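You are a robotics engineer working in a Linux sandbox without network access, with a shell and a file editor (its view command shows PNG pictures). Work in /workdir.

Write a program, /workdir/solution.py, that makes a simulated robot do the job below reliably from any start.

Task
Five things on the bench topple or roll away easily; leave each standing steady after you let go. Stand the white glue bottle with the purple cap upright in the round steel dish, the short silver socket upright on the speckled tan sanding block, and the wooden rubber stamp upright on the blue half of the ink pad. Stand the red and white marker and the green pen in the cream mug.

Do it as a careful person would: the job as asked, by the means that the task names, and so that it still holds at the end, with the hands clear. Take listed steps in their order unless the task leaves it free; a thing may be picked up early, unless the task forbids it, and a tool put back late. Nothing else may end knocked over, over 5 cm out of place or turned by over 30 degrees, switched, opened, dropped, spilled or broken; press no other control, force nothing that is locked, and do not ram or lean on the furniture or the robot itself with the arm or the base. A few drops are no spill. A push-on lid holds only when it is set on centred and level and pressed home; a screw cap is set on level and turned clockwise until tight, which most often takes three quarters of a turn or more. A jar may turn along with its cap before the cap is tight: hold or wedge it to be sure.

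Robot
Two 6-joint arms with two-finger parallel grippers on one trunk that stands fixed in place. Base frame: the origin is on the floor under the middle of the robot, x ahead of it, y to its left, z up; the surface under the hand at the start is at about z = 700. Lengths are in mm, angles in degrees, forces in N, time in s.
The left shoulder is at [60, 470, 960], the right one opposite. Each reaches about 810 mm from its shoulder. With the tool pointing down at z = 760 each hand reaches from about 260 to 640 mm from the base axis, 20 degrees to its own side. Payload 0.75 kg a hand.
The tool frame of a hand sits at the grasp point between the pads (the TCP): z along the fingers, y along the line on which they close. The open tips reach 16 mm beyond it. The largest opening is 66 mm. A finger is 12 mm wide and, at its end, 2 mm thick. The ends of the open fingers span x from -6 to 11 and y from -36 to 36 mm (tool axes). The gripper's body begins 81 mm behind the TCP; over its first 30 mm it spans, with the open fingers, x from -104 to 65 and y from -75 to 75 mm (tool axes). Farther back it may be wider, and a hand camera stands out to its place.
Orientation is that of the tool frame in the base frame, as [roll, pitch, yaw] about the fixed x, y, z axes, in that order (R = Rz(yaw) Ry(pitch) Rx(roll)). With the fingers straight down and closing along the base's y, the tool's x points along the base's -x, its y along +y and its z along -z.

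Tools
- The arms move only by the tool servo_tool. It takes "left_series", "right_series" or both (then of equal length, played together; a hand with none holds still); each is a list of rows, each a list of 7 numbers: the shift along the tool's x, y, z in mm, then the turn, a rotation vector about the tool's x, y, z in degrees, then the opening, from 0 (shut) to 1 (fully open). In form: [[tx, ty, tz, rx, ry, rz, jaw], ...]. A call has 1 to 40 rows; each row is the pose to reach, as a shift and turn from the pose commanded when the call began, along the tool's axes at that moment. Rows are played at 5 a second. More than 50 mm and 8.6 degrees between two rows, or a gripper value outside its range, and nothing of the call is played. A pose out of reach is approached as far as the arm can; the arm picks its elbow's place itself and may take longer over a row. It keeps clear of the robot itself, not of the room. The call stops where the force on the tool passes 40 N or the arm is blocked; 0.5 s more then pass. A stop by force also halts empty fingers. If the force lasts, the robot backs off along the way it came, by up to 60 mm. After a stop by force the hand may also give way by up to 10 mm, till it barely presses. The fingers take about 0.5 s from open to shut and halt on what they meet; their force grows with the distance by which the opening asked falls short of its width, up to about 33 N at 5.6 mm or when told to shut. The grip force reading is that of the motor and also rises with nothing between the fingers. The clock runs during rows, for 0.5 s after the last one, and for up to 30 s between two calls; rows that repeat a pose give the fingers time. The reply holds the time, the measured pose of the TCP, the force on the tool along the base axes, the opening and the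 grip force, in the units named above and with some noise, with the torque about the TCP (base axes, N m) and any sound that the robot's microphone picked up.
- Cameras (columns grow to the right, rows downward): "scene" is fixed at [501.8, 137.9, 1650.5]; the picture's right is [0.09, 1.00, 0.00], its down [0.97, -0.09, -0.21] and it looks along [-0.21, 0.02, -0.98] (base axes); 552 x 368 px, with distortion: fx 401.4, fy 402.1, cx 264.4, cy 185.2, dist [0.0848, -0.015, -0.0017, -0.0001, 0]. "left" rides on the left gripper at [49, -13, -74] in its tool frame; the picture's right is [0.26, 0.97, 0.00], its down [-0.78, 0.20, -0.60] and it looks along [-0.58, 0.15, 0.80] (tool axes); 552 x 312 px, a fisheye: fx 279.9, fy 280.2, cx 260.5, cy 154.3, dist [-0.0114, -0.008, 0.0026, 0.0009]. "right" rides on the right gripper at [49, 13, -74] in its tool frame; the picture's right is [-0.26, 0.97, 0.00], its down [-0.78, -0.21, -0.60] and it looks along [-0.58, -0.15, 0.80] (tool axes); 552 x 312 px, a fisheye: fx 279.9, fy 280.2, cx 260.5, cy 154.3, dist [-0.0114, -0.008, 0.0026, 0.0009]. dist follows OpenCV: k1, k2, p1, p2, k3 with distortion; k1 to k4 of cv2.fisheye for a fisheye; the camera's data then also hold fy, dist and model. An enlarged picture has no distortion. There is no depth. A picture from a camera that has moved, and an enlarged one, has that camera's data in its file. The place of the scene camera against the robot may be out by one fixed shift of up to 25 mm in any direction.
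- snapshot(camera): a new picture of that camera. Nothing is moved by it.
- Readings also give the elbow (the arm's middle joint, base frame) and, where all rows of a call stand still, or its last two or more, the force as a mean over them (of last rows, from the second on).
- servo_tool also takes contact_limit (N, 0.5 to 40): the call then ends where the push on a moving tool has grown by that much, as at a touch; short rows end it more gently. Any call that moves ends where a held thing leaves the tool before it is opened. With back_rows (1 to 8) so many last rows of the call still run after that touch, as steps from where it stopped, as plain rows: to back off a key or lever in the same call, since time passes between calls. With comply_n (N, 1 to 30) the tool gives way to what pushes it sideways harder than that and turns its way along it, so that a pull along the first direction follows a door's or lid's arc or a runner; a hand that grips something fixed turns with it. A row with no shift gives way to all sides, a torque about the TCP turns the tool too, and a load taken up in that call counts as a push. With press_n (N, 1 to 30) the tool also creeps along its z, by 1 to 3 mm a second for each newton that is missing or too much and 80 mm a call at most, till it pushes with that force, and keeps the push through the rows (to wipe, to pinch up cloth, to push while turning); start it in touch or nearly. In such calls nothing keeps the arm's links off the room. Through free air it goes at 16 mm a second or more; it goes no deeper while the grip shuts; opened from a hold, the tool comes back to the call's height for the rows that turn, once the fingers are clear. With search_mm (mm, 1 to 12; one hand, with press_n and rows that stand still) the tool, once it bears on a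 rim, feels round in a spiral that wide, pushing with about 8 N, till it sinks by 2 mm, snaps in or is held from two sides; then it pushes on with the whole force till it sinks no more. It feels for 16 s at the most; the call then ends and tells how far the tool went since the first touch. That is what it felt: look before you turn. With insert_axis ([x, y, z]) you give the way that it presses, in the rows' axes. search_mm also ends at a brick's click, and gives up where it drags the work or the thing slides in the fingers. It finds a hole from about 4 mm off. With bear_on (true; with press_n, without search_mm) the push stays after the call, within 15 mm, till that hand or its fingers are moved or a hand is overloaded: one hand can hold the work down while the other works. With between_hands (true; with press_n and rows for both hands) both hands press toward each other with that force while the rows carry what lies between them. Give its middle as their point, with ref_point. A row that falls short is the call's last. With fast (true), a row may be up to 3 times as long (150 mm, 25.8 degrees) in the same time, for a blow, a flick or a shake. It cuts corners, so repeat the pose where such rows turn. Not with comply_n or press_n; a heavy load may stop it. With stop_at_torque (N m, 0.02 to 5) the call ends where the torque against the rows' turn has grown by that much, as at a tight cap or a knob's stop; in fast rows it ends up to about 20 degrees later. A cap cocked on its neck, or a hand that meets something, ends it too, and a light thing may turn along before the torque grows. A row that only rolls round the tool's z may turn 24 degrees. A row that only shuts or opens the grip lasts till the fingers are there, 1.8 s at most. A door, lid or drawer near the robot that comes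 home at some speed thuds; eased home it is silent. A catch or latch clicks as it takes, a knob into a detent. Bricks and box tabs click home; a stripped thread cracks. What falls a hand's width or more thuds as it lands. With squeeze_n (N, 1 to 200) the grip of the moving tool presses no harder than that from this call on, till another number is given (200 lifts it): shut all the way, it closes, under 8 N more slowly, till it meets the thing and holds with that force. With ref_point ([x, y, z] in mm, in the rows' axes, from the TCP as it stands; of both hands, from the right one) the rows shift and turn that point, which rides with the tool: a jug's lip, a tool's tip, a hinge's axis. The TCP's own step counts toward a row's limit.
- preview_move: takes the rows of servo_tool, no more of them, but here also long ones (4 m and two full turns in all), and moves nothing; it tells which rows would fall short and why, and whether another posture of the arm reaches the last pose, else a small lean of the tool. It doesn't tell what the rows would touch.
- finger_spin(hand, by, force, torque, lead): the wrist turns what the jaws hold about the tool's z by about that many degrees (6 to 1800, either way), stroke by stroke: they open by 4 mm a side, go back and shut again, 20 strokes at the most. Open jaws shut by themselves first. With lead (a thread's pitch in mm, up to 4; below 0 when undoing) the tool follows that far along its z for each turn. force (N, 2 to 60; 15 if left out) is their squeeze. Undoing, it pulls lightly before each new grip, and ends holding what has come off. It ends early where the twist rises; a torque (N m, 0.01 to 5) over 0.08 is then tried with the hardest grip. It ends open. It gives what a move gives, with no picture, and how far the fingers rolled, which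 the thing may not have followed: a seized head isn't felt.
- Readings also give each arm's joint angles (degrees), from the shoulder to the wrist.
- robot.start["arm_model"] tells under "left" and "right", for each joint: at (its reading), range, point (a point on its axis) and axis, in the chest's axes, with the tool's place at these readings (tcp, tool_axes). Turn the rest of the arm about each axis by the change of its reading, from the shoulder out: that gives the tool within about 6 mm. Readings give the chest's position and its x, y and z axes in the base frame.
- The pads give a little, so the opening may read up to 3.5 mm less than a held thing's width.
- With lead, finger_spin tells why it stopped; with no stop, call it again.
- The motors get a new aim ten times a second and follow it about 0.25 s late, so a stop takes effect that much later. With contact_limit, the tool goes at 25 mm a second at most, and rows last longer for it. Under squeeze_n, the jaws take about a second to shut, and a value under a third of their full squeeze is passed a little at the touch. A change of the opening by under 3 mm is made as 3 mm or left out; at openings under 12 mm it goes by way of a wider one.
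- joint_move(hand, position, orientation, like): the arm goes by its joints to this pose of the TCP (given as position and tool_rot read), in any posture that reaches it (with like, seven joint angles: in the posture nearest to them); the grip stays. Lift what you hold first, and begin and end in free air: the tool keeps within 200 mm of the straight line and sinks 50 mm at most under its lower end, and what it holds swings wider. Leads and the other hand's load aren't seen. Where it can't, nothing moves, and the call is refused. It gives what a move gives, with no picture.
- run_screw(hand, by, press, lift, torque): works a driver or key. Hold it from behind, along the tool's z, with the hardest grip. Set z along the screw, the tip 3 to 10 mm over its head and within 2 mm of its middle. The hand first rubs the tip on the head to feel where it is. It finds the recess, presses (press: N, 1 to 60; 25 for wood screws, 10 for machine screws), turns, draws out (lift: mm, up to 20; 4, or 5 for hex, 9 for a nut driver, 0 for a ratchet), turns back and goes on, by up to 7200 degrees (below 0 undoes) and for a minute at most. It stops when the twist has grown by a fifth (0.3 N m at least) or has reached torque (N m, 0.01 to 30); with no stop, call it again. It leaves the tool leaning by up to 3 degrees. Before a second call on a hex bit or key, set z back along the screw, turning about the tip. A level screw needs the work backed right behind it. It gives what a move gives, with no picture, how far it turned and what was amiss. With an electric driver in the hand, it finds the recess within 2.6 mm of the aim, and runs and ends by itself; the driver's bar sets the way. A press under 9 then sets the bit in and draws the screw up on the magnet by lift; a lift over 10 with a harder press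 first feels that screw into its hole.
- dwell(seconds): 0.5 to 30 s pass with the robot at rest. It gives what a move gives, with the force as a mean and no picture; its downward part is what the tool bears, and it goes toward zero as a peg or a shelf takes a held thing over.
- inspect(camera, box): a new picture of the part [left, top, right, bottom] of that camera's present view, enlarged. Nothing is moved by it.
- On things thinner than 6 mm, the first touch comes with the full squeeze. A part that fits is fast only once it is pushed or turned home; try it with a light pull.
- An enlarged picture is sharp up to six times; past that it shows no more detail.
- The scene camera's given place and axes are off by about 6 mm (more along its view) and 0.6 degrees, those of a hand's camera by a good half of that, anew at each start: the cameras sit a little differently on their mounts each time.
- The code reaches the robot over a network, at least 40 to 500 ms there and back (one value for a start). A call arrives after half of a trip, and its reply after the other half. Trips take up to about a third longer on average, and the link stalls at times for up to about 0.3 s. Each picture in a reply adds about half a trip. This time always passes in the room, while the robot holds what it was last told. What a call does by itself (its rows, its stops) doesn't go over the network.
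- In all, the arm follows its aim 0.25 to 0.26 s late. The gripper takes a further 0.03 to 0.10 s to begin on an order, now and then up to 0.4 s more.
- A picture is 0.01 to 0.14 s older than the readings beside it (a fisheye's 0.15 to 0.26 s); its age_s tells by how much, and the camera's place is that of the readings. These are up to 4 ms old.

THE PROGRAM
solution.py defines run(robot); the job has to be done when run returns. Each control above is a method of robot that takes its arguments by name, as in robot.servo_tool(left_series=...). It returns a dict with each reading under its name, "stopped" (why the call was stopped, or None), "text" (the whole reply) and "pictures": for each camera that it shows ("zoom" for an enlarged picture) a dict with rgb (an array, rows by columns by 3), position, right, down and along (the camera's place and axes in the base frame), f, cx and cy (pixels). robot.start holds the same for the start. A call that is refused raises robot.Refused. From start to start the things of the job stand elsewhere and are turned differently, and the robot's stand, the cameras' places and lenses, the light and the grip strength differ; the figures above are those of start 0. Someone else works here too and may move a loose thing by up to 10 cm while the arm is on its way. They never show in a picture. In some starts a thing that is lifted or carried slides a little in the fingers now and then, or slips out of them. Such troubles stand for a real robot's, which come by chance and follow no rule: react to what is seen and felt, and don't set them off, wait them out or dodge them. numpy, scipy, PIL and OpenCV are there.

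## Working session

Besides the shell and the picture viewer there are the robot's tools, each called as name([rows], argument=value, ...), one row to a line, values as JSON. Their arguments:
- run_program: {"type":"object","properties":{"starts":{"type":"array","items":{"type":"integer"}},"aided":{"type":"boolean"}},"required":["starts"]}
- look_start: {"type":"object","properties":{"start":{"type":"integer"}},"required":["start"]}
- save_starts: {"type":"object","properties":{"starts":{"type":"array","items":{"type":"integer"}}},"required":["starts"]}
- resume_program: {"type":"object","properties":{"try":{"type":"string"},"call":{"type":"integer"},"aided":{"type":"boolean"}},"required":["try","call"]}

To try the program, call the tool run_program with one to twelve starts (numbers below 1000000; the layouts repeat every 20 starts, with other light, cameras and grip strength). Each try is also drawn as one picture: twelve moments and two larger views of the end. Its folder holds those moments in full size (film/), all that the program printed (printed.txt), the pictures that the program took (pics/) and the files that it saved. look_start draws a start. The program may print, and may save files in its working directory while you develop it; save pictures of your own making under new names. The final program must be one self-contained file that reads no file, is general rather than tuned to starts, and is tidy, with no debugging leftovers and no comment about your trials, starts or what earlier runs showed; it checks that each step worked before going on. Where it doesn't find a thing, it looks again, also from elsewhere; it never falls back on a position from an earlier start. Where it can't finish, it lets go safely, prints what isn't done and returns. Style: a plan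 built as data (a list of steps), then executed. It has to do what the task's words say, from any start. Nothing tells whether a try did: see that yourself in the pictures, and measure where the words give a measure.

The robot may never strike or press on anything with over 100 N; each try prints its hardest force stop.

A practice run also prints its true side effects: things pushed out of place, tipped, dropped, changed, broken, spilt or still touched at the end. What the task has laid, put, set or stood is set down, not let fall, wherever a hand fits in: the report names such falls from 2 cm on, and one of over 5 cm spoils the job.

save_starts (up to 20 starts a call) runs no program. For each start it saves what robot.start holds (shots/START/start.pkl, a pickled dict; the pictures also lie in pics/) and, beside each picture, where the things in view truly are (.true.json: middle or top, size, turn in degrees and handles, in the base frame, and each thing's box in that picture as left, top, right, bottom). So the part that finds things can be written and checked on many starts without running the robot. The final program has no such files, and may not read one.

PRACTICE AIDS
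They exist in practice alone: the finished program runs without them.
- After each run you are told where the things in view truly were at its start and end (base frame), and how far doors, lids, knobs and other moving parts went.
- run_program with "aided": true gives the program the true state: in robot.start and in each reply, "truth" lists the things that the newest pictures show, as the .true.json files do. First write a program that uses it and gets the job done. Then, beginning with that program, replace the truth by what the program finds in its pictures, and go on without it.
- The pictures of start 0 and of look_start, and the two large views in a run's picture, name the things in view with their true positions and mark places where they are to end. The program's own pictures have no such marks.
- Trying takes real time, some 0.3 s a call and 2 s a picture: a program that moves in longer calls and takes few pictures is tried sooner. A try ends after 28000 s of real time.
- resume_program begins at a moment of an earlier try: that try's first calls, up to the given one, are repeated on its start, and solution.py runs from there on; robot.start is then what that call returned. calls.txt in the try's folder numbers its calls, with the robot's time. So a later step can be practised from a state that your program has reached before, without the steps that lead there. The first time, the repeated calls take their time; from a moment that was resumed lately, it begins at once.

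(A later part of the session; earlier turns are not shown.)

```bash
cd /workdir; cat src/a_base.py src/b_things.py src/h_job.py
```

```text
"""Stand the glue bottle, the socket and the stamp on their places, and two pens in the mug.

The scene camera finds the things and maps the grain of the bench top. A hand's camera matches
that grain, which tells where the hand truly is among the things. Lengths are in mm, angles in
degrees; a pose is a 4 x 4 matrix in the frame of that map, where the bench top is at z = BENCH.
"""
from dataclasses import dataclass, replace
from itertools import islice

import cv2
import numpy as np
from scipy.optimize import least_squares
from scipy.spatial import cKDTree
from scipy.spatial.transform import Rotation

PLAN = [
    ("bottle", "dish"),
    ("socket", "block"),
    ("stamp", "pad"),
    ("marker", "mug"),
    ("pen", "mug"),
]
TRIES_PER_STEP = 9
BENCH = 700.0


class Setback(Exception):
    """A move or a check came out otherwise than planned."""


# ---------------------------------------------------------------------------------- geometry

UP = np.array([0.0, 0.0, 1.0])


def turn(x=0.0, y=0.0, z=0.0):
    """The pose that only turns, by a rotation vector."""
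    T = np.eye(4)
    T[:3, :3] = cv2.Rodrigues(np.radians([x, y, z], dtype=float))[0]
    return T


def shift(x=0.0, y=0.0, z=0.0):
    """The pose that only shifts."""
    T = np.eye(4)
    T[:3, 3] = x, y, z
    return T


def carried(T, points):
    """Points given in the frame (or frames) T, in the frame that T is given in."""
    return points @ np.swapaxes(T[..., :3, :3], -1, -2) + T[..., None, :3, 3]


def twist(A, B):
    """The shift and the rotation vector, along the common axes, that lead from pose A to B."""
    spin = Rotation.from_matrix(B[:3, :3] @ A[:3, :3].T).as_rotvec(degrees=True)
    return np.r_[B[:3, 3] - A[:3, 3], spin]


def nudged(T, step):
    """Pose T after a twist."""
    return shift(*(T[:3, 3] + step[:3])) @ turn(*step[3:]) @ shift(*-T[:3, 3]) @ T


def line(A, B, spacing=5.0, angle=2.0):
    """Poses on the straight way from A to B."""
    step = twist(A, B)
    count = int(max(np.linalg.norm(step[:3]) / spacing, np.linalg.norm(step[3:]) / angle)) + 2
    return np.array([nudged(A, step * part) for part in np.linspace(0, 1, count)])


def spaced(low, high, spacing):
    return np.linspace(low, high, int(np.ceil(abs(high - low) / spacing)) + 1)


def grid(xs, ys, zs):
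    return np.stack(np.meshgrid(xs, ys, zs, indexing="ij"), -1).reshape(-1, 3).astype(float)


def circle(radius, z, count):
    angle = np.linspace(0, 2 * np.pi, count, endpoint=False)
    return np.c_[radius * np.cos(angle), radius * np.sin(angle), np.full(count, float(z))]


def lathed(*profile):
    """Points all over the round body with these (radius, z) corners."""
    rings = [np.linspace(a, b, int(np.hypot(*np.subtract(a, b)) / 8) + 2) for a, b in zip(profile, profile[1:])]
    return np.vstack([circle(radius, z, max(12, int(radius))) for radius, z in np.unique(np.vstack(rings), axis=0)])


def brick(xs, ys, zs, spacing=8.0):
    """Points all over the box with these (low, high) sides."""
    points = grid(*(spaced(*side, spacing) for side in (xs, ys, zs)))
    return points[((points == points.min(0)) | (points == points.max(0))).any(1)]


def blur(image, sigma):
    return cv2.GaussianBlur(image, (0, 0), sigma)


def ramp(value, low, high):
    return np.clip((value - low) / (high - low), 0, 1)


# ------------------------------------------------------------------------------------ things

@dataclass
class Kind:
    """A thing in its own frame: it stands on the origin, with z up."""

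    parts: list             # (colour, points) of its convex parts; the first colour is sought
    rings: tuple = ()       # (radius, z) of round edges, by which bare steel is found
    period: float = 360.0   # the turn about z after which it looks the same; 0 if it is round
    lying: tuple = ()       # the poses in which it may lie on a level through the origin
    stands: bool = True     # whether it stands by itself
    grips: tuple = ()       # heights at which the fingers may take it
    width: float = 0.0      # its width there
    lowest_tip: float = 0.0  # when it stands, the fingertips stay this far above its foot
    load: float = 0.0       # its mass in kg
    seat: float = 0.0       # the height of the surface that it offers to other things

    def __post_init__(self):
        self.cloud = np.vstack([points for _, points in self.parts])
        self.rests = [np.eye(4)] * self.stands + list(self.lying)


def laid(axis_height, length, lean=0.0):
    """The pose of a thing that lies on its side, with the middle of its axis over the origin."""
    return shift(z=axis_height) @ turn(x=90 - lean) @ shift(z=-length / 2)


OVAL = np.array([1.0, 0.636, 1.0])
KINDS = {
    "pad": Kind([("blue", brick((-49.5, 49.5), (-30.5, 30.5), (13.5, 14))),
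                 ("other", brick((-54, 54), (-35, 35), (0, 6)))], period=180, seat=14),
    "block": Kind([("wood", brick((-55, 55), (-31, 31), (0, 29.5)))], period=180, seat=30),
    "mug": Kind([("cream", lathed((37, 0), (39.5, 4), (39.5, 95))),
                 ("cream", brick((39, 70), (-6, 6), (74, 82))),
                 ("cream", brick((68, 75), (-6, 6), (40, 74))),
                 ("cream", brick((39, 66), (-6, 6), (22, 32)))], seat=10),
    "dish": Kind([("other", lathed((63, 0), (75, 42)))], rings=((74.6, 42), (63, 14)), period=0, seat=14),
    "bottle": Kind([("purple", lathed((14.5, 130), (14.5, 146), (6.5, 151))),
                    ("purple", lathed((6.5, 151), (3, 175))),
                    ("white", np.vstack([lathed((33, 85), (33, 102), (26, 116)) * OVAL, circle(14, 129, 14)])),
                    ("any", lathed((31, 0), (33, 5), (33, 85)) * OVAL)],
                   period=180, lying=(laid(21, 175),), grips=(139,), width=29, lowest_tip=130, load=0.25),
    "stamp": Kind([("wood", lathed((7.5, 37), (14, 52), (15.5, 60), (13.5, 69), (8, 75), (1, 77))),
                   ("wood", lathed((8.7, 15), (7.5, 37))),
                   ("wood", brick((-31, 31), (-15, 15), (10, 15))),
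                   ("any", brick((-31, 31), (-15, 15), (0, 10))),
                   ("red", brick((-29, 29), (-13, 13), (0, 0)))],
                  period=180, lying=(laid(15.5, 77), laid(22, 77, -18) @ turn(z=90)),
                  grips=(60,), width=31, lowest_tip=40, load=0.05),
    "marker": Kind([("red", lathed((9, 91), (9, 134), (7, 139))),
                    ("red", lathed((7.5, 0), (8.5, 8))),
                    ("white", lathed((8.5, 8), (8.5, 89)))],
                   lying=(laid(9, 139),), stands=False, grips=(112, 27), width=18, load=0.02),
    "pen": Kind([("green", lathed((5, 50), (5, 133))),
                 ("dark", lathed((4.5, 16), (5, 50))),
                 ("other", lathed((0.5, 0), (4, 16))),
                 ("other", lathed((2, 133), (2, 142)))],
                lying=(laid(5, 142),), stands=False, grips=(116, 28), width=10, load=0.01),
    "socket": Kind([("other", lathed((13, 0), (13, 28)))], rings=((9.3, 14),), period=0,
                   grips=(17,), width=24, lowest_tip=7, load=0.07),
}


# --------------------------------------------------------------------------------------- job

def travel(bench, arm, end):
    for leg in route(arm, bench.obstacles(arm), end):
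        arm.follow(leg, 28.0 if arm.held else 40.0)


def look_at(bench, arm, point):
    """A view of the bench about a point, from high over it and past the fingers; None if none can be had."""
    poses = np.array([shift(*point, BENCH) @ turn(z=yaw) @ turn(y=-tilt) @ DOWN @ shift(56, -15 * arm.sign, -275)
                      for yaw in range(0, 360, 30) for tilt in (-15, 0, 15, 30)])
    costs = posture_cost(arm, poses) + 5 * (1 + poses[:, 2, 2])
    for pose in poses[np.argsort(costs)[:min(np.isfinite(costs).sum(), 5)]]:
        try:
            travel(bench, arm, pose)
        except Setback:
            continue
        view = arm.look(bench.map)
        if view:
            return view
    return None


def seek(bench, name, where):
    """Look from the hands for a thing or its place, if the scene camera doesn't show them."""
    def missing():
        return [each for each in (where, name) if each not in bench.poses]

    first = bench.poses.get(where, shift(400, 0))[:2, 3]
    known = cKDTree([first] + [pose[:2, 3] for pose in bench.poses.values()])
    points = BenchMap.LOW + np.argwhere(bench.top[140:500:150, 150::200]) * (150, 200) + (140, 150)
    points = sorted([first, *points[known.query(points)[0] < 220]], key=lambda point: np.linalg.norm(point - first))
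    for arm in sorted(bench.arms, key=lambda arm: -arm.sign * first[1]):
        for point in points:
            view = missing() and arm.sign * point[1] >= 0 and look_at(bench, arm, point)
            for each in missing() if view else ():
                bench.locate(view, each)
        withdraw(bench, arm)
    if missing():
        raise Setback(f"can't find the {' or the '.join(missing())}")


def pick(bench, name, move):
    """Come up to a thing, looking on the way, and take it."""
    arm, kind = move.arm, KINDS[name]
    first = bench.poses[name]
    grasp = first @ np.linalg.inv(move.hold)

    def target(back):
        now = bench.poses[name]
        change = shift(*(now - first)[:3, 3]) if first[2, 2] > 0.9 else now @ np.linalg.inv(first)
        return change @ grasp @ shift(z=-back)

    def check():
        if not bench.glance(arm, name):
            raise Setback(f"the {name} isn't where it was")

    if arm.last_seen is None and not look_at(bench, arm, (min(first[0, 3], 420), first[1, 3])):
        raise Setback("the hand's camera can't make out the bench")
    arm.set_fingers(move.opening, 30.0)
    travel(bench, arm, target(APPROACH))
    check()
    arm.settle(target(50.0), 4.0)
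    check()
    if not bench.review(arm.pose[:3, 3], but=name):
        raise Setback("something else isn't where it was")
    arm.settle(target(22.0), 3.0)
    check()
    if kind.stands:
        arm.settle(target(0.0), 2.2)
        check()
    else:
        arm.settle(shift(z=7) @ target(0.0), 2.5)
        check()
        arm.touch_down(target(0.0), 5.0)
    arm.set_fingers(max(kind.width - 9, 0), 5.0)
    arm.set_fingers(0.0, 30.0)
    if not -6 < arm.gap - kind.width < 5:
        raise Setback(f"the fingers closed to {arm.gap:.0f} mm, not on the {name}")
    hold = np.linalg.inv(arm.pose) @ bench.poses.pop(name)
    grip = min(carried(hold, np.outer(kind.grips, UP)), key=np.linalg.norm)
    arm.held, arm.hold, arm.may_swing = name, shift(y=-grip[1]) @ hold, first[2, 2] < 0.9


def lift_off(bench, arm):
    """Raise the held thing a little; tell whether it still sits in the fingers as it did."""
    before = arm.hold
    arm.glide(shift(z=14) @ arm.pose, free=False)
    arm.look(bench.map)
    bench.review(arm.pose[:3, 3], but=arm.held)
    return np.linalg.norm(middle_of(arm.held, arm.hold) - middle_of(arm.held, before)) < 7


def let_go(bench, arm, goal):
    """Open the fingers from a thing that has come down at about its goal, and draw back."""
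    name = arm.held
    bench.poses[name], arm.held = shift(*(arm.pose @ arm.hold - goal)[:2, 3]) @ goal, None
    arm.opening = KINDS[name].width + 3
    arm.set_fingers(release_gap(name), 4.0)
    arm.glide(arm.pose @ shift(z=-APPROACH), free=False)


def tip_up(bench, arm, move):
    """Tip the held thing up on the bench, with a grip so light that it can pivot, and let go."""
    way = shift(z=-3) @ arm.pose @ np.linalg.inv(move.way[0]) @ move.way[1:]   # low, so that its foot stays put
    arm.squeeze, arm.hold = LIGHT_SQUEEZE, np.linalg.inv(move.way[-1]) @ move.goal
    try:
        arm.set_fingers(0.0, 30.0)
        arm.follow(arm.joints_for(way), 9.0, free=False)
        let_go(bench, arm, move.goal)
    finally:
        arm.squeeze, arm.held = FULL_SQUEEZE, None


def put(bench, arm, where, goal):
    """Carry the held thing to a goal and let go of it there; False if that has to be planned anew."""
    start, hold = bench.poses[where] if where else np.eye(4), arm.hold

    def target(lift):
        change = (bench.poses[where] - start)[:3, 3] if where else np.zeros(3)
        return shift(*change + lift * UP) @ goal @ np.linalg.inv(arm.hold)

    def as_planned():
        in_place = bench.glance(arm, where) if where else arm.look(bench.map) or True
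        return in_place and np.linalg.norm(twist(hold, arm.hold)[3:]) < 10

    hover = hover_height(where)
    travel(bench, arm, target(hover))
    if not (as_planned() and bench.review(arm.pose[:3, 3], but=where)):
        return False
    for lift in sorted({hover - 10, 26.0}, reverse=True):
        arm.settle(target(lift), 3.0)
        if not as_planned():
            arm.glide(shift(z=hover - lift) @ arm.pose)
            return False
    height = arm.touch_down(target(0.0), {"mug": 5.0, None: 35.0}.get(where, 9.0))
    if where and (where != "mug" if height is None else height > 23):
        arm.glide(target(hover))
        return False
    let_go(bench, arm, goal)
    return True


def deliver(bench, arm, where, origin):
    """Bring the held thing to its place, following that if it has been moved."""
    for _ in range(4):
        if where not in bench.poses:
            travel(bench, arm, shift(z=40) @ origin)
            bench.locate(bench.scene_view(), where)
        if where not in bench.poses:
            break
        goal = best_goal(bench, arm, arm.held, where, arm.hold[None], np.zeros(1))[2]
        if goal is None:
            break
        if put(bench, arm, where, goal):
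            return
    raise Setback(f"the {where} isn't where it was")


def put_aside(bench, arm, origin):
    """Set the held thing down on a free spot near its origin: upright, or as it lay, or else as it hangs."""
    name, hanging = arm.held, DOWN @ arm.hold
    hanging = shift(*-middle_of(name, hanging)[:2], -carried(hanging, KINDS[name].cloud)[:, 2].min()) @ hanging
    for rest in KINDS[name].rests[0], rest_of(name, origin), hanging:
        for frames in free_spots(bench, name, middle_of(name, origin)[:2]):
            cost, _, goal = best_goal(bench, arm, name, None, arm.hold[None], np.zeros(1), frames @ rest)
            try:
                if cost < 3:
                    put(bench, arm, None, goal)
            except Setback as setback:
                print(f"setting it aside: {setback}")
            if not arm.held:
                return


def withdraw(bench, arm):
    """Bring an arm back to its rest, out of the scene camera's view."""
    for _ in range(4):
        try:
            if arm.opening < arm.gap + 1 and not arm.held:
                arm.set_fingers(min(arm.gap + 20, FULL_GAP), 6.0)
            if clearance(arm, bench.obstacles(arm), arm.joints, arm.opening) < 10:
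                arm.glide(arm.pose @ shift(z=-60), free=False)
            travel(bench, arm, arm.true_pose(inverse(arm.shoulder, arm.rest), arm.error))
            arm.go_to_rest()
            return
        except (Setback, arm.robot.Refused) as setback:
            print(f"withdrawing the {arm.side} arm: {setback}")


def attempt(bench, name, where, fussy):
    """One go at a step. Whatever happens, it ends with empty hands at rest."""
    if name not in bench.poses or where not in bench.poses:
        seek(bench, name, where)
        if bench.is_done(name, where):
            return
    if not fussy:
        bench.clutter = bench.clutter[bench.clutter[:, 2] > BENCH + 13]     # the fingers may brush flat things
    move, where = plan_move(bench, name, where)
    arm, origin = move.arm, bench.poses[name]
    try:
        pick(bench, name, move)
        if move.way is not None:
            tip_up(bench, arm, move)
        elif not lift_off(bench, arm) and fussy and origin[2, 2] > 0.9:
            arm.touch_down(origin @ np.linalg.inv(arm.hold), 9.0)
            let_go(bench, arm, origin)
            raise Setback(f"the {name} slid in the fingers, and was set down again")
        elif where:
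            deliver(bench, arm, where, origin @ np.linalg.inv(arm.hold))
        else:
            put(bench, arm, None, move.goal)
    finally:
        if arm.held:
            put_aside(bench, arm, origin)
        bench.poses.setdefault(name, origin)
        withdraw(bench, arm)
    if where == "mug":
        del bench.poses[name]   # it falls against the rim, and counts only once it is seen there


def run(robot):
    arms = [Arm(robot, side) for side in ("left", "right")]
    for arm in sorted(arms, key=lambda arm: -abs(arm.reading[1, 3])):
        arm.go_to_rest()
    bench = Bench(robot, arms)
    tries = dict.fromkeys(PLAN, 0)
    while True:
        bench.survey()
        open_steps = [step for step in PLAN if not bench.is_done(*step)]
        step = next((step for step in open_steps if tries[step] < TRIES_PER_STEP), None)
        if step is None or any(arm.held for arm in arms):
            break
        tries[step] += 1 if all(name in bench.poses for name in step) else 3
        try:
            attempt(bench, *step, fussy=tries[step] < 4)
        except (Setback, robot.Refused) as setback:
            print(f"{step[0]} to {step[1]}: {setback}")
    for name, where in open_steps:
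        print(f"not done: the {name} isn't standing on or in the {where}")
    if not open_steps:
        print("done: all five things stand in their places")
```

```bash
cd /workdir; cat src/f_bench.py
```

```text
# ------------------------------------------------------------------------------------- bench

PLATFORM = brick((0, 182), (-625, 625), (790, 835), 14.0)
SURE, FAINT = 0.5, 0.25     # the scores of a fit that proves a thing, and that speaks against it
MUG_INSIDE = 36.0


def middle_of(name, pose):
    return carried(pose, np.array([[0, 0, KINDS[name].cloud[:, 2].max() / 2]]))[0]


def on_map(view, image):
    return view.from_above(image, BenchMap.LOW, BenchMap.SIZE, BENCH)


def patches(mask, least):
    """The connected parts of a mask that have more than some area, the largest first."""
    solid = cv2.morphologyEx(mask, cv2.MORPH_OPEN, np.ones((7, 7)))
    count, labels, stats, _ = cv2.connectedComponentsWithStats(solid)
    areas = stats[:, cv2.CC_STAT_AREA]
    return [np.uint8(labels == k) for k in sorted(range(1, count), key=lambda k: -areas[k]) if areas[k] > least]


def lid_of(view, pad):
    """Points on the ink pad's open lid, which lies to the side where its thin dark rim shows."""
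    lines = cv2.dilate(cv2.morphologyEx(view.shade("dark"), cv2.MORPH_TOPHAT, np.ones((15, 15))), np.ones((5, 5)))
    rim = np.vstack([grid(spaced(-52, 52, 4), [105], [12]), grid((-52, 52), spaced(45, 105, 4), [12])])
    side = max((pad, pad @ turn(z=180)), key=lambda pose: cv2.remap(
        lines, np.float32([view.project(carried(pose, rim))]), None, cv2.INTER_NEAREST).mean())
    return carried(side, brick((-54, 54), (37, 107), (6, 12)))


class Bench:
    """What is known of the bench: its grain, where the things are, and what else is in the way."""

    def __init__(self, robot, arms):
        self.robot, self.arms = robot, arms
        self.eye = camera_pose(robot.start["pictures"]["scene"])
        self.map = BenchMap()
        self.poses, self.false_alarms = {}, {}
        self.clutter, self.room = np.zeros((0, 3)), np.zeros(BenchMap.SIZE)
        self.top = self.beyond = None   # masks on the map: the bench top, and what is seen to lie off it
        self.first_view, self.first_poses = None, {}

    def scene_view(self, about=None):
        """An enlarged view from the scene camera of all the bench, or of the part about a point."""
        plain = view_of(self.robot.start["pictures"]["scene"], self.eye)
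        size = np.array(plain.rgb.shape[1::-1])
        tile = (size * 0.36).astype(int)
        if about is None:
            corners = grid((0, 0.5, 1), (0, 0.5, 1), [0])[:, :2] * (size - tile)
            corners = [c for c in corners
                       if plain.on_level(c + grid((0, 1), (0, 1), [0])[:, :2] * tile, BENCH)[:, 0].max() > 200]
        else:
            corners = [np.clip(plain.project(about) - tile / 2, 0, size - tile)]
        boxes = [np.r_[corner, corner + tile].astype(int).tolist() for corner in corners]
        view = stitched([self.robot.inspect(camera="scene", box=box)["pictures"]["zoom"] for box in boxes], self.eye)
        view.paint(view.open, PLATFORM - (20, 0, 0), 0)
        for arm in self.arms:
            arm.cover(view)
        return view

    def survey(self):
        """With the arms at rest, find every thing anew, and map the bench round them."""
        view = self.scene_view()
        if self.first_view is None:
            self.outline(view)
            for name in KINDS:
                self.locate(view, name)
            self.scale(view)
        self.outline(view)
        for name in KINDS:
            self.locate(view, name)
        if self.first_view is None:
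            self.first_view, self.first_poses = view, dict(self.poses)
        self.take_stock(view)

    def bare(self, view, names, margin):
        """The open pixels of a view that some things, each with a margin, don't cover."""
        mask = view.open.copy()
        for name in names:
            for _, points in KINDS[name].parts:
                view.paint(mask, carried(self.poses[name], points), 0, margin)
        return mask

    def outline(self, view):
        """Note how far the bench top reaches."""
        grey = np.uint8(blur(view.shade("cream"), 3.0) < 0.6) & view.open
        view.paint(grey, PLATFORM, 0, 8.0)
        seen = np.uint8(BenchMap.grain(view, grey, BenchMap.LOW, BenchMap.SIZE)[1])
        plain = sum(patches(seen, 9000) or [np.ones_like(seen)])
        self.top = cv2.fillConvexPoly(np.zeros_like(seen), cv2.convexHull(cv2.findNonZero(plain)), 1)
        self.beyond = on_map(view, cv2.erode(view.open, np.ones((41, 41)))) > cv2.dilate(self.top, np.ones((61, 61)))

    def scale(self, view):
        """Raise or lower the scene camera till the dish and the ink pad come out at their sizes."""
        def moved(pose, lift):
            return shift(*(pose[:2, 3] - self.eye[:2, 3]) * lift / (self.eye[2, 3] - BENCH)) @ pose

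        lifts, scores = np.arange(-42.0, 43, 6), []
        for lift in lifts:
            view.pose = shift(z=lift) @ self.eye
            scores.append(sum(refit(view, view.open, KINDS[name], moved(self.poses[name], lift)).score
                              for name in ("dish", "pad") if name in self.poses))
        lift = np.average(lifts, weights=np.exp((np.array(scores) - np.max(scores)) / 0.03))
        self.poses = {name: moved(pose, lift) for name, pose in self.poses.items()}
        self.eye = view.pose = shift(z=lift) @ self.eye

    def take_stock(self, view):
        """Note the free room on the bench top, and take whatever else is on it for an obstacle."""
        free = self.top & sum(patches(self.map.add(view, self.bare(view, self.poses, 6.0)), 1500))
        bare = self.bare(view, self.poses, 22.0)    # clear of the things' shadows too
        self.room = cv2.distanceTransform(free, cv2.DIST_L2, 5)
        stuff = self.top & on_map(view, bare) & (1 - cv2.dilate(free, np.ones((11, 11))))
        thick = cv2.distanceTransform(stuff, cv2.DIST_L2, 5)[::6, ::6]
        spots = np.argwhere(thick > 3)
        lid = lid_of(view, self.poses["pad"]) if "pad" in self.poses else np.zeros((1, 3))
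        clutter = [lid, np.c_[BenchMap.LOW + 6 * spots, BENCH + np.minimum(4 * thick[tuple(spots.T)], 35)]]
        white = np.uint8(on_map(view, view.shade("white") * bare) > 0.4) & self.top & (1 - free)
        for patch in patches(cv2.morphologyEx(white, cv2.MORPH_CLOSE, np.ones((15, 15))), 1200):
            nearest = min(BenchMap.LOW + np.argwhere(patch)[::5] - self.eye[:2, 3], key=np.linalg.norm)
            foot = self.eye[:2, 3] + nearest * (1 + 35 / max(np.linalg.norm(nearest), 1))
            if np.linalg.norm(foot - lid.mean(0)[:2]) > 105:    # no glare on the lid, so a tall spray bottle
                clutter.append(lathed((52, 0), (52, 275), (1, 275)) + (*foot, BENCH))
        self.clutter = np.vstack(clutter)

    def usable(self, view, name):
        """The pixels of a view where neither the robot nor another thing may hide this thing."""
        mask = self.bare(view, self.poses.keys() - {name, "dish", "pad", dict(PLAN).get(name)}, 1.5)
        if dict(PLAN).get(name) == "mug" and "mug" in self.poses:
            wall = np.zeros_like(mask)
            view.paint(wall, carried(self.poses["mug"], KINDS["mug"].parts[0][1]), 1)
            view.paint(wall, carried(self.poses["mug"], circle(MUG_INSIDE, 95, 24)), 0)
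            mask &= 1 - wall
        return mask

    def seated(self, view, name, pose):
        """A pose seen as if on the bench, raised along the line of sight onto what lies under it."""
        kind = KINDS[name]
        key = carried(pose, kind.parts[0][1]).mean(0)
        for support in ("dish", "block", "pad") if kind.grips else ():
            if support in self.poses:
                raised = shift(*view.on_level(view.project(key), key[2] + KINDS[support].seat) - key) @ pose
                outline = cv2.convexHull(np.float32(carried(self.poses[support], KINDS[support].cloud)[:, :2]))
                if cv2.pointPolygonTest(outline, middle_of(name, raised)[:2], False) > 0:
                    return raised
        return pose

    def credit(self, view, usable, name, fit):
        """How far a fit is to be trusted: less if it is partly hidden or doesn't stand free, and not at
        all if it lies off the bench, or on something that was there while the thing was elsewhere."""
        kind, middle = KINDS[name], middle_of(name, fit.pose)
        if self.beyond[tuple(np.clip(middle[:2] - BenchMap.LOW, 0, BenchMap.SIZE - 1).astype(int))]:
            return 0.0
        if (name in self.first_poses and np.linalg.norm(middle - middle_of(name, self.first_poses[name])) > 45
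                and refit(self.first_view, self.first_view.open, kind, fit.pose).score > 0.75 * fit.score):
            return 0.0
        if name == "socket":
            corner = view.on_level(view.project(middle), BENCH)[:2] - 40
            plain = BenchMap.grain(view, usable, corner, (81, 81))[1][tuple(np.int32(circle(26, 0, 40) + 40).T[:2])]
            return fit.shown * (0.8 if fit.pose[2, 3] > BENCH + 20 else 0.45 + 0.35 * plain.mean())
        return min(1, 0.55 + fit.shown / 2) * (1 - 1.5 * spill(view, usable, kind, fit.pose) if kind.grips else 1)

    def spot(self, view, usable, name):
        """The best fit of a thing anywhere in a view: on the bench, on another thing or in the mug."""
        kind = KINDS[name]
        fits = [refit(view, usable, kind, self.seated(view, name, fit.pose)) for fit in search(view, usable, kind)]
        fits = [Sighting(fit.pose, fit.score * self.credit(view, usable, name, fit), fit.shown)
                for fit in fits if fit.score > FAINT]
        if not kind.stands and "mug" in self.poses:
            fit = best_of(best_near(view, usable, kind, pose, 1.2) for pose in leanings(name, self.poses["mug"]))
            fits.append(Sighting(fit.pose, 1.7 * fit.score, fit.shown))     # the mug shades and crowds it
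        return best_of(fits)

    def locate(self, view, name):
        """Renew a thing's pose from a view. One that isn't where it was, and isn't found, is forgotten."""
        usable, near = self.usable(view, name), NOTHING
        if name in self.poses:
            near = refit(view, usable, KINDS[name], self.poses[name])
            if near.score > 0.62 and np.linalg.norm(twist(self.poses[name], near.pose)[:3]) < 8:
                self.poses[name] = near.pose
                return
        far = self.spot(view, usable, name)
        if far.score > max(near.score + 0.03, 0.45):
            self.poses[name] = far.pose
        elif near.score > FAINT + 0.1:
            self.poses[name] = near.pose
        elif near.shown > 0.4 and not self.is_done(name, "mug"):    # seen end on, a pen shows next to nothing
            self.poses.pop(name, None)

    def verdict(self, view, name):
        """Whether a view shows a thing where it is believed to be; None if it can't tell."""
        kind, pose = KINDS[name], self.poses[name]
        points = carried(pose, kind.parts[0][1])
        slant = (view.pose[2, 3] - points[:, 2].mean()) / np.linalg.norm(points.mean(0) - view.pose[:3, 3])
        if view.depth(points).min() < 30 or slant < (0.45 if kind.rings else 0.15):
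            return None
        fit = refit(view, self.usable(view, name), kind, pose)
        if fit.shown < (0.35 if kind.grips else 0.09):
            return None
        score = fit.score / min(1, 2 * fit.shown)
        away = np.linalg.norm(middle_of(name, fit.pose) - middle_of(name, pose))
        if name == "socket" and score < SURE and view.depth(points).mean() < 135:
            return None     # in the hand's shadow it takes on the grey of the bench
        if score < FAINT or (score > SURE and away > (9 if fit.shown > 0.7 else 12)):
            return False
        if fit.shown > 0.8 and score > 0.65 and view.depth(points).mean() < 300:
            self.poses[name] = fit.pose
        return True if score > SURE and (fit.shown > 0.35 or away < 5) else None

    def trace(self, view, name, least):
        """Take a thing to be where a view shows it best, if that is close by; give how far it has moved."""
        fit = self.spot(view, self.usable(view, name), name)
        away = np.linalg.norm(middle_of(name, fit.pose) - middle_of(name, self.poses[name]))
        if fit.score < least or away > 140:
            return None
        self.poses[name] = fit.pose
        return away

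    def glance(self, arm, name):
        """Look from a hand, and from above if need be; tell whether a thing is still in its place."""
        view = arm.look(self.map)
        here = view and self.verdict(view, name)
        if here:
            return True
        middle = middle_of(name, self.poses[name])
        above = self.scene_view(middle)
        from_above = self.verdict(above, name)
        if from_above or np.linalg.norm(self.false_alarms.get(name, 0) - middle) < 5:
            return True
        gone = here is False or from_above is False
        for each in filter(None, (above, view)):
            away = self.trace(each, name, SURE if gone else 0.65)
            if away is not None:
                return away < 9
        if gone:
            self.false_alarms[name] = middle
            del self.poses[name]
        return not gone

    def review(self, point, but):
        """Look from above at the other things about a point; tell whether none is seen to have moved."""
        view = self.scene_view(point)
        doubtful = [name for name in self.poses
                    if name != but and not self.is_done(name, "mug") and self.verdict(view, name) is False]
        return max([self.trace(view, name, SURE) or 0 for name in doubtful], default=0) < 12

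    def obstacles(self, arm, without=()):
        """A tree of points on all that an arm has to keep off, but for some things."""
        parked = brick((0, 125), np.array([150, 420]) * -arm.sign, (1055, 1300), 25.0)
        clouds = [carried(pose, KINDS[name].cloud) for name, pose in self.poses.items() if name not in without]
        robot = carried(arm.base(arm.error), np.vstack([PLATFORM, parked]))
        return cKDTree(np.vstack(clouds + [robot, self.clutter]))

    def is_done(self, name, where):
        """Whether a thing was last seen standing wholly on its place."""
        if name not in self.poses or where not in self.poses:
            return False
        pose = np.linalg.inv(self.poses[where]) @ self.poses[name]
        if where == "mug":
            return abs(pose[2, 2]) > 0.5 and np.linalg.norm(middle_of(name, pose)[:2]) < MUG_INSIDE
        cloud = KINDS[name].cloud
        foot = np.abs(carried(pose, cloud[cloud[:, 2] < 1])[:, :2])
        inside = {"dish": np.hypot(*foot.T) < 62, "block": foot < (55, 31), "pad": foot < (50, 31)}[where].all()
        return inside and pose[2, 2] > 0.99 and abs(pose[2, 3] - KINDS[where].seat) < 7


def leanings(name, mug):
    """Poses of a pen that stands in the mug, on one end or the other, and leans on its rim."""
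    radius, length = KINDS[name].width / 2, KINDS[name].cloud[:, 2].max()
    reach = MUG_INSIDE - radius - 1
    for foot in (-1, 0), (-0.6, 0.8), (-0.6, -0.8), (-0.35, 0):
        x, y = reach * np.array(foot)
        lean = np.degrees([np.arctan2(-y, reach - x), np.arctan2(np.hypot(reach - x, y), 85)])
        pose = shift(x, y, KINDS["mug"].seat + radius / 2) @ turn(z=lean[0]) @ turn(y=lean[1])
        for angle in range(0, 360, 15):
            for end in np.eye(4), shift(z=length) @ turn(x=180):
                yield shift(*mug[:3, 3]) @ turn(z=angle) @ pose @ end
```

```bash
cd /workdir; cat src/c2_find.py; cat t39.py; python3 t39.py 021_start55 pad 126
```

```text
# ------------------------------------------------------------------------------------ fitting

SCATTER = np.arange(350) * 0.618034 % 1     # shares by which a long list is sampled evenly


def probes(view, kind, pose):
    """For each colour of a thing at this pose, points that the view shows on it and just beside it."""
    clouds = [carried(pose, points) for _, points in kind.parts]
    pixels = [view.project(cloud) for cloud in clouds]
    depth = max(view.depth(np.vstack(clouds)).mean(), 40.0)
    low, high = np.vstack(pixels).min(0), np.vstack(pixels).max(0)
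    scale = min(1.2 * depth / view.f, 200 / (high - low).max())
    low = low - 7 / scale
    labels = np.full(((high - low) * scale + 8).astype(int)[::-1], -1.0, np.float32)
    for i in np.argsort([-np.linalg.norm(cloud.mean(0) - view.pose[:3, 3]) for cloud in clouds]):
        hull = cv2.convexHull(((pixels[i] - low) * scale * 16).astype(np.int32))
        cv2.fillConvexPoly(labels, hull, int(i), shift=4)
    colours = np.array([colour for colour, _ in kind.parts] + ["other"])[labels.astype(int)]
    found = []
    for colour in dict.fromkeys(colour for colour, _ in kind.parts if colour not in ("any", "other")):
        on = (colours == colour).astype(np.uint8)
        beside = (cv2.dilate(on, np.ones((9, 9))) > on) & (colours != "any")
        deep = max(np.mean([view.depth(c).mean() for c, part in zip(clouds, kind.parts) if part[0] == colour]), 20)
        sets = []
        for mask in (on > cv2.erode(on, np.ones((13, 13))), beside):
            spots = np.argwhere(mask)[:, ::-1]
            if len(spots):
                spots = spots[np.unique((SCATTER * len(spots)).astype(int))]
            sets.append(view.pose[:3, 3] + deep * view.rays(spots / scale + low))
        found.append((colour, *sets))
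    return found


def colour_scores(view, usable, kind, pose, shifts):
    """How well a thing's colours fit at each of these level shifts, and how much of it would show."""
    scores, weights, shown = [], [], []
    for colour, *sets in probes(view, kind, pose):
        means = []
        for points in sets:
            if len(points) == 0:
                means.append(np.zeros((2, len(shifts))))
                continue
            pixels = view.project(points + shifts[:, None]).astype(np.float32)
            counts = cv2.remap(usable, pixels, None, cv2.INTER_NEAREST)
            match = cv2.remap(view.shade(colour), pixels, None, cv2.INTER_LINEAR)
            share = counts.mean(1)
            means.append(((match * counts).mean(1) / np.maximum(share, 0.5), share))
        scores.append(means[0][0] - means[1][0])
        weights.append(min(1, len(sets[0]) / 200) if weights else 2.5)
        shown.append(means[0][1])
    return np.average(scores, axis=0, weights=weights), shown[0]


def ring_scores(view, usable, kind, low, size, z):
    """How well a thing's round edges fit at each place of a level, and how much of them would show."""
    scores, shown = [], []
    red, green, blue = np.moveaxis(np.log(view.rgb + np.float32(10)), 2, 0)
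    tones = blur(np.dstack([green, 1.5 * (red - blue)]), 0.3 * view.f / (view.pose[2, 3] - z + 40))
    for radius, height in kind.rings:
        pad = int(radius) + 4
        frame = low - pad, np.add(size, 2 * pad), z + height
        level = blur(view.from_above(tones, *frame), 0.6)
        counts = cv2.erode(view.from_above(usable, *frame), np.ones((5, 5))).astype(np.float32)
        slope = (cv2.Sobel(level, -1, 0, 1) + 1j * cv2.Sobel(level, -1, 1, 0)) / 8
        edge = counts * (slope ** 2).sum(2) / ((np.abs(slope) ** 2).sum(2) + 0.015 ** 2)
        offset = np.add.outer(np.arange(-pad, pad + 1), 1j * np.arange(-pad, pad + 1))
        band = np.exp(-0.5 * (np.abs(offset) - radius) ** 2)
        radial = band * np.exp(2j * np.angle(offset)) / band.sum()
        share = cv2.filter2D(counts, -1, band / band.sum())[pad:-pad, pad:-pad]
        fit = sum(cv2.filter2D(np.float32(part(edge)), -1, part(radial)) for part in (np.real, np.imag))
        scores.append(fit[pad:-pad, pad:-pad] / np.maximum(share, 0.5))
        shown.append(share)
    return np.mean(scores, axis=0), np.mean(shown, axis=0)


def spill(view, usable, kind, pose):
    """The share of a band round a thing that has its colour too, as it would round part of a larger one."""
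    band = np.zeros_like(usable)
    for value, margin in (1, 14.0), (0, 6.0):
        for _, points in kind.parts:
            view.paint(band, carried(pose, points), value, margin)
    return (view.shade(kind.parts[0][0]) * band * usable).sum() / max(band.sum(), 1)


def colour_under(view, kind, pose):
    """How many open pixels of its colour a thing at this pose accounts for."""
    (colour, points), mask = kind.parts[0], np.zeros_like(view.open)
    view.paint(mask, carried(pose, points), 1)
    return (view.shade(colour) * mask * view.open).sum()


@dataclass
class Sighting:
    pose: np.ndarray
    score: float    # 1 for a perfect fit of which at least half is shown
    shown: float    # the share of the thing that is open to the view


NOTHING = Sighting(np.eye(4), 0.0, 1.0)


def best_of(fits):
    return max(fits, key=lambda fit: fit.score, default=NOTHING)


def best_near(view, usable, kind, pose, step, angles=(0,), hinge=None):
    """The best fit among some turns of a pose about a hinge's z, and a square of shifts across that."""
    if hinge is None:
        hinge = shift(*carried(pose, kind.cloud).mean(0) if pose[2, 2] < 0.99 else pose[:3, 3])
    shifts = grid(*[step * np.arange(-4, 5)] * 2, [0]) @ hinge[:3, :3].T
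    fits = []
    for angle in angles:
        turned = hinge @ turn(z=angle) @ np.linalg.inv(hinge) @ pose
        scores, shown = colour_scores(view, usable, kind, turned, shifts)
        k = np.argmax(scores - 1e-4 * np.linalg.norm(shifts, axis=1))
        fits.append(Sighting(shift(*shifts[k]) @ turned, scores[k], shown[k]))
    return best_of(fits)


def refit(view, usable, kind, pose, hinge=None):
    """The best fit of a thing within a centimetre or so of a pose."""
    if kind.rings:
        low = pose[:2, 3].round() - 12
        scores, shown = ring_scores(view, usable, kind, low, (25, 25), pose[2, 3])
        place, score = peak(scores)
        if place is None:
            return Sighting(pose, min(scores[12, 12], 0.1), shown[12, 12])
        return Sighting(shift(*(low + place), pose[2, 3]), score, shown[tuple(place.astype(int))])
    for step, angle in ((2.5, 8.0), (1.2, 4.0), (0.6, 2.0), (0.3, 1.0)):
        best = best_near(view, usable, kind, pose, step, angle * np.array([0, -1, 1, -2, 2]), hinge)
        pose = best.pose
    return best


def summits(surface, spacing, least):
    """The places of a surface's eight highest peaks."""
    tops = np.argwhere((surface == cv2.dilate(surface, np.ones((spacing, spacing)))) & (surface > least))
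    return sorted(tops, key=lambda top: -surface[tuple(top)])[:8]


def search(view, usable, kind):
    """The best few fits of a thing anywhere in a view, resting in any way on the bench."""
    if kind.rings:
        scores, _ = ring_scores(view, usable, kind, BenchMap.LOW, BenchMap.SIZE, BENCH)
        return [Sighting(shift(*BenchMap.LOW + top, BENCH), scores[tuple(top)], 1.0)
                for top in summits(scores, 25, 0.2)]
    colour, points = kind.parts[0]
    small = cv2.resize(view.shade(colour) * usable, None, fx=0.25, fy=0.25, interpolation=cv2.INTER_AREA)
    sigma = np.sort(np.ptp(points, axis=0))[1] * 0.08 * view.f / (view.pose[2, 3] - BENCH)
    rough = []
    for top in summits(blur(small, sigma) - 0.7 * blur(small, 2 * sigma), 9, 0.08):
        for rest in kind.rests:
            middle = carried(rest, points).mean(0)
            spot = view.on_level(top[::-1] * 4.0 + 1.5, BENCH + middle[2])
            if (spot[:2] > BenchMap.LOW).all() and (spot[:2] < BenchMap.LOW + BenchMap.SIZE).all():
                angles = np.arange(0, kind.period, 20) if rest[2, 2] > 0.99 else np.arange(0, 360, 12)
                fits = [best_near(view, usable, kind, shift(*spot) @ turn(z=angle) @ shift(*-middle) @ rest, 4.0)
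                        for angle in angles]
                rough += [best_of(fits[:len(fits) // 2]), best_of(fits[len(fits) // 2:])]
    return sorted(rough, key=lambda fit: -fit.score)[:7]


exec(open('dev/ld.py').read())
L=load(sys.argv[1]); name=sys.argv[2]; ims=[]
for n in map(int,sys.argv[3:]):
    p=pic(L,n); st=L[n][2].get('state')
    if st:
        v=view_of(p,st['pose']@st['lens']); pose=st['poses'].get(name)
    im=p['rgb'][:,:,::-1].copy()
    if st and pose is not None: draw(v,im,KINDS[name],pose)
    ims.append(cv2.resize(im,(630,420)))
    T=truth(L[n][2].get('truth',[])); print(n,T.get(name))
while len(ims)%2: ims.append(ims[0]*0)
cv2.imwrite('v/m.png',np.vstack([np.hstack(ims[i:i+2]) for i in range(0,len(ims),2)]))
126 (array([474., 175., 714.]), 118.0, 0)
```

```bash
cd /workdir; grep -n "" runs/021_start55/trace.txt | sed -n 1,400p | grep -n -i -E "pad" | head -30 | cut -c1-260; python3 t39.py 021_start55 pad 121 122 124 126
```

```text
1:1:[9] survey pad[475 173 707] block[551 -101 715] mug[384 -24 748] dish[500 -241 721] bottle[279 -336 788] stamp[549 26 738] marker[267 -151 709] pen[248 -3 705] socket[388 -256 714]
12:12:[17] verdict pad scene None score 0.00 shown 0.00 d [0.0 0.0 0.0]
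30:30:[26] verdict pad scene None score 0.00 shown 0.00 d [0.0 0.0 0.0]
42:42:[31] verdict pad scene None score 0.00 shown 0.00 d [0.0 0.0 0.0]
61:61:[58] survey pad[476 173 707] block[551 -101 715] mug[384 -24 748] dish[500 -240 721] stamp[549 26 738] marker[268 -151 709] pen[248 -3 705] socket[388 -256 714] bottle[507 -240 802]
70:70:[65] verdict pad scene None score 0.00 shown 0.00 d [0.0 0.0 0.0]
87:87:[74] verdict pad scene None score 0.00 shown 0.00 d [0.0 0.0 0.0]
99:99:[80] verdict pad scene None score 0.00 shown 0.00 d [0.0 0.0 0.0]
115:115:[104] survey pad[475 173 707] block[551 -101 715] mug[384 -24 748] dish[500 -240 721] stamp[549 26 738] marker[268 -151 709] pen[248 -3 705] bottle[508 -240 802] socket[555 -98 744]
116:116:[104] plan_move stamp->pad left cost 1.8 tilt 34>34 q [-42 58 60 -4 28 6] [-46 38 97 52 36 -98]
126:126:[112] verdict pad scene None score 0.00 shown 0.00 d [0.0 0.0 0.0]
143:143:[121] verdict pad scene None score 0.00 shown 0.00 d [0.0 0.0 0.0]
154:154:[126] verdict pad hand False score 0.90 shown 0.53 d [13.0 5.4 0.0]
155:155:[127] verdict pad scene False score 0.00 shown 0.09 d [-4.5 -16.0 0.0]
156:156:[127] spot pad 0.00 1.00 [0 0 7] z1.00
157:157:[127] spot pad 0.29 0.24 [451 160 707] z1.00
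160:160:[138] spot pad 0.00 1.00 [0 0 7] z1.00
179:179:[170] spot pad 0.88 1.00 [475 173 707] z1.00
180:180:[170] survey block[551 -101 715] mug[384 -24 748] dish[500 -240 721] marker[268 -151 709] pen[248 -3 705] bottle[507 -240 802] socket[555 -98 744] stamp[295 118 738] pad[475 173 707]
181:181:[170] plan_move stamp->pad left cost 0.0 tilt 4>4 q [-59 32 106 4 36 -17] [-37 42 82 2 50 9]
195:195:[176] verdict pad scene True score 0.90 shown 0.73 d [-0.3 0.3 0.0]
212:212:[185] verdict pad scene True score 0.89 shown 0.71 d [-0.3 0.0 0.0]
217:217:[189] verdict pad hand True score 0.91 shown 0.61 d [0.9 -0.3 0.0]
226:226:[192] verdict pad hand True score 0.92 shown 0.59 d [0.9 -0.3 0.0]
235:235:[215] survey block[551 -101 715] mug[384 -24 748] dish[500 -240 721] marker[268 -151 709] pen[248 -3 705] bottle[507 -240 802] socket[555 -98 744] pad[475 173 707] stamp[476 171 752]
249:249:[222] verdict pad scene None score 0.00 shown 0.00 d [0.0 0.0 0.0]
268:268:[235] verdict pad scene None score 0.00 shown 0.00 d [0.0 0.0 0.0]
282:282:[242] verdict pad scene None score 0.00 shown 0.00 d [0.0 0.0 0.0]
298:298:[271] survey block[551 -101 715] mug[384 -24 748] dish[500 -240 721] pen[248 -3 705] bottle[508 -241 802] socket[555 -98 744] pad[475 173 707] stamp[476 171 752] marker[385 -16 774]
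312:312:[279] verdict pad scene True score 0.20 shown 0.11 d [-0.6 0.3 0.0]
121 (array([474., 175., 714.]), 118.0, 0)Traceback (most recent call last):
  File "/workdir/t39.py", line 4, in <module>
    p=pic(L,n); st=L[n][2].get('state')
  File "<string>", line 37, in pic
KeyError: 'zoom'
```

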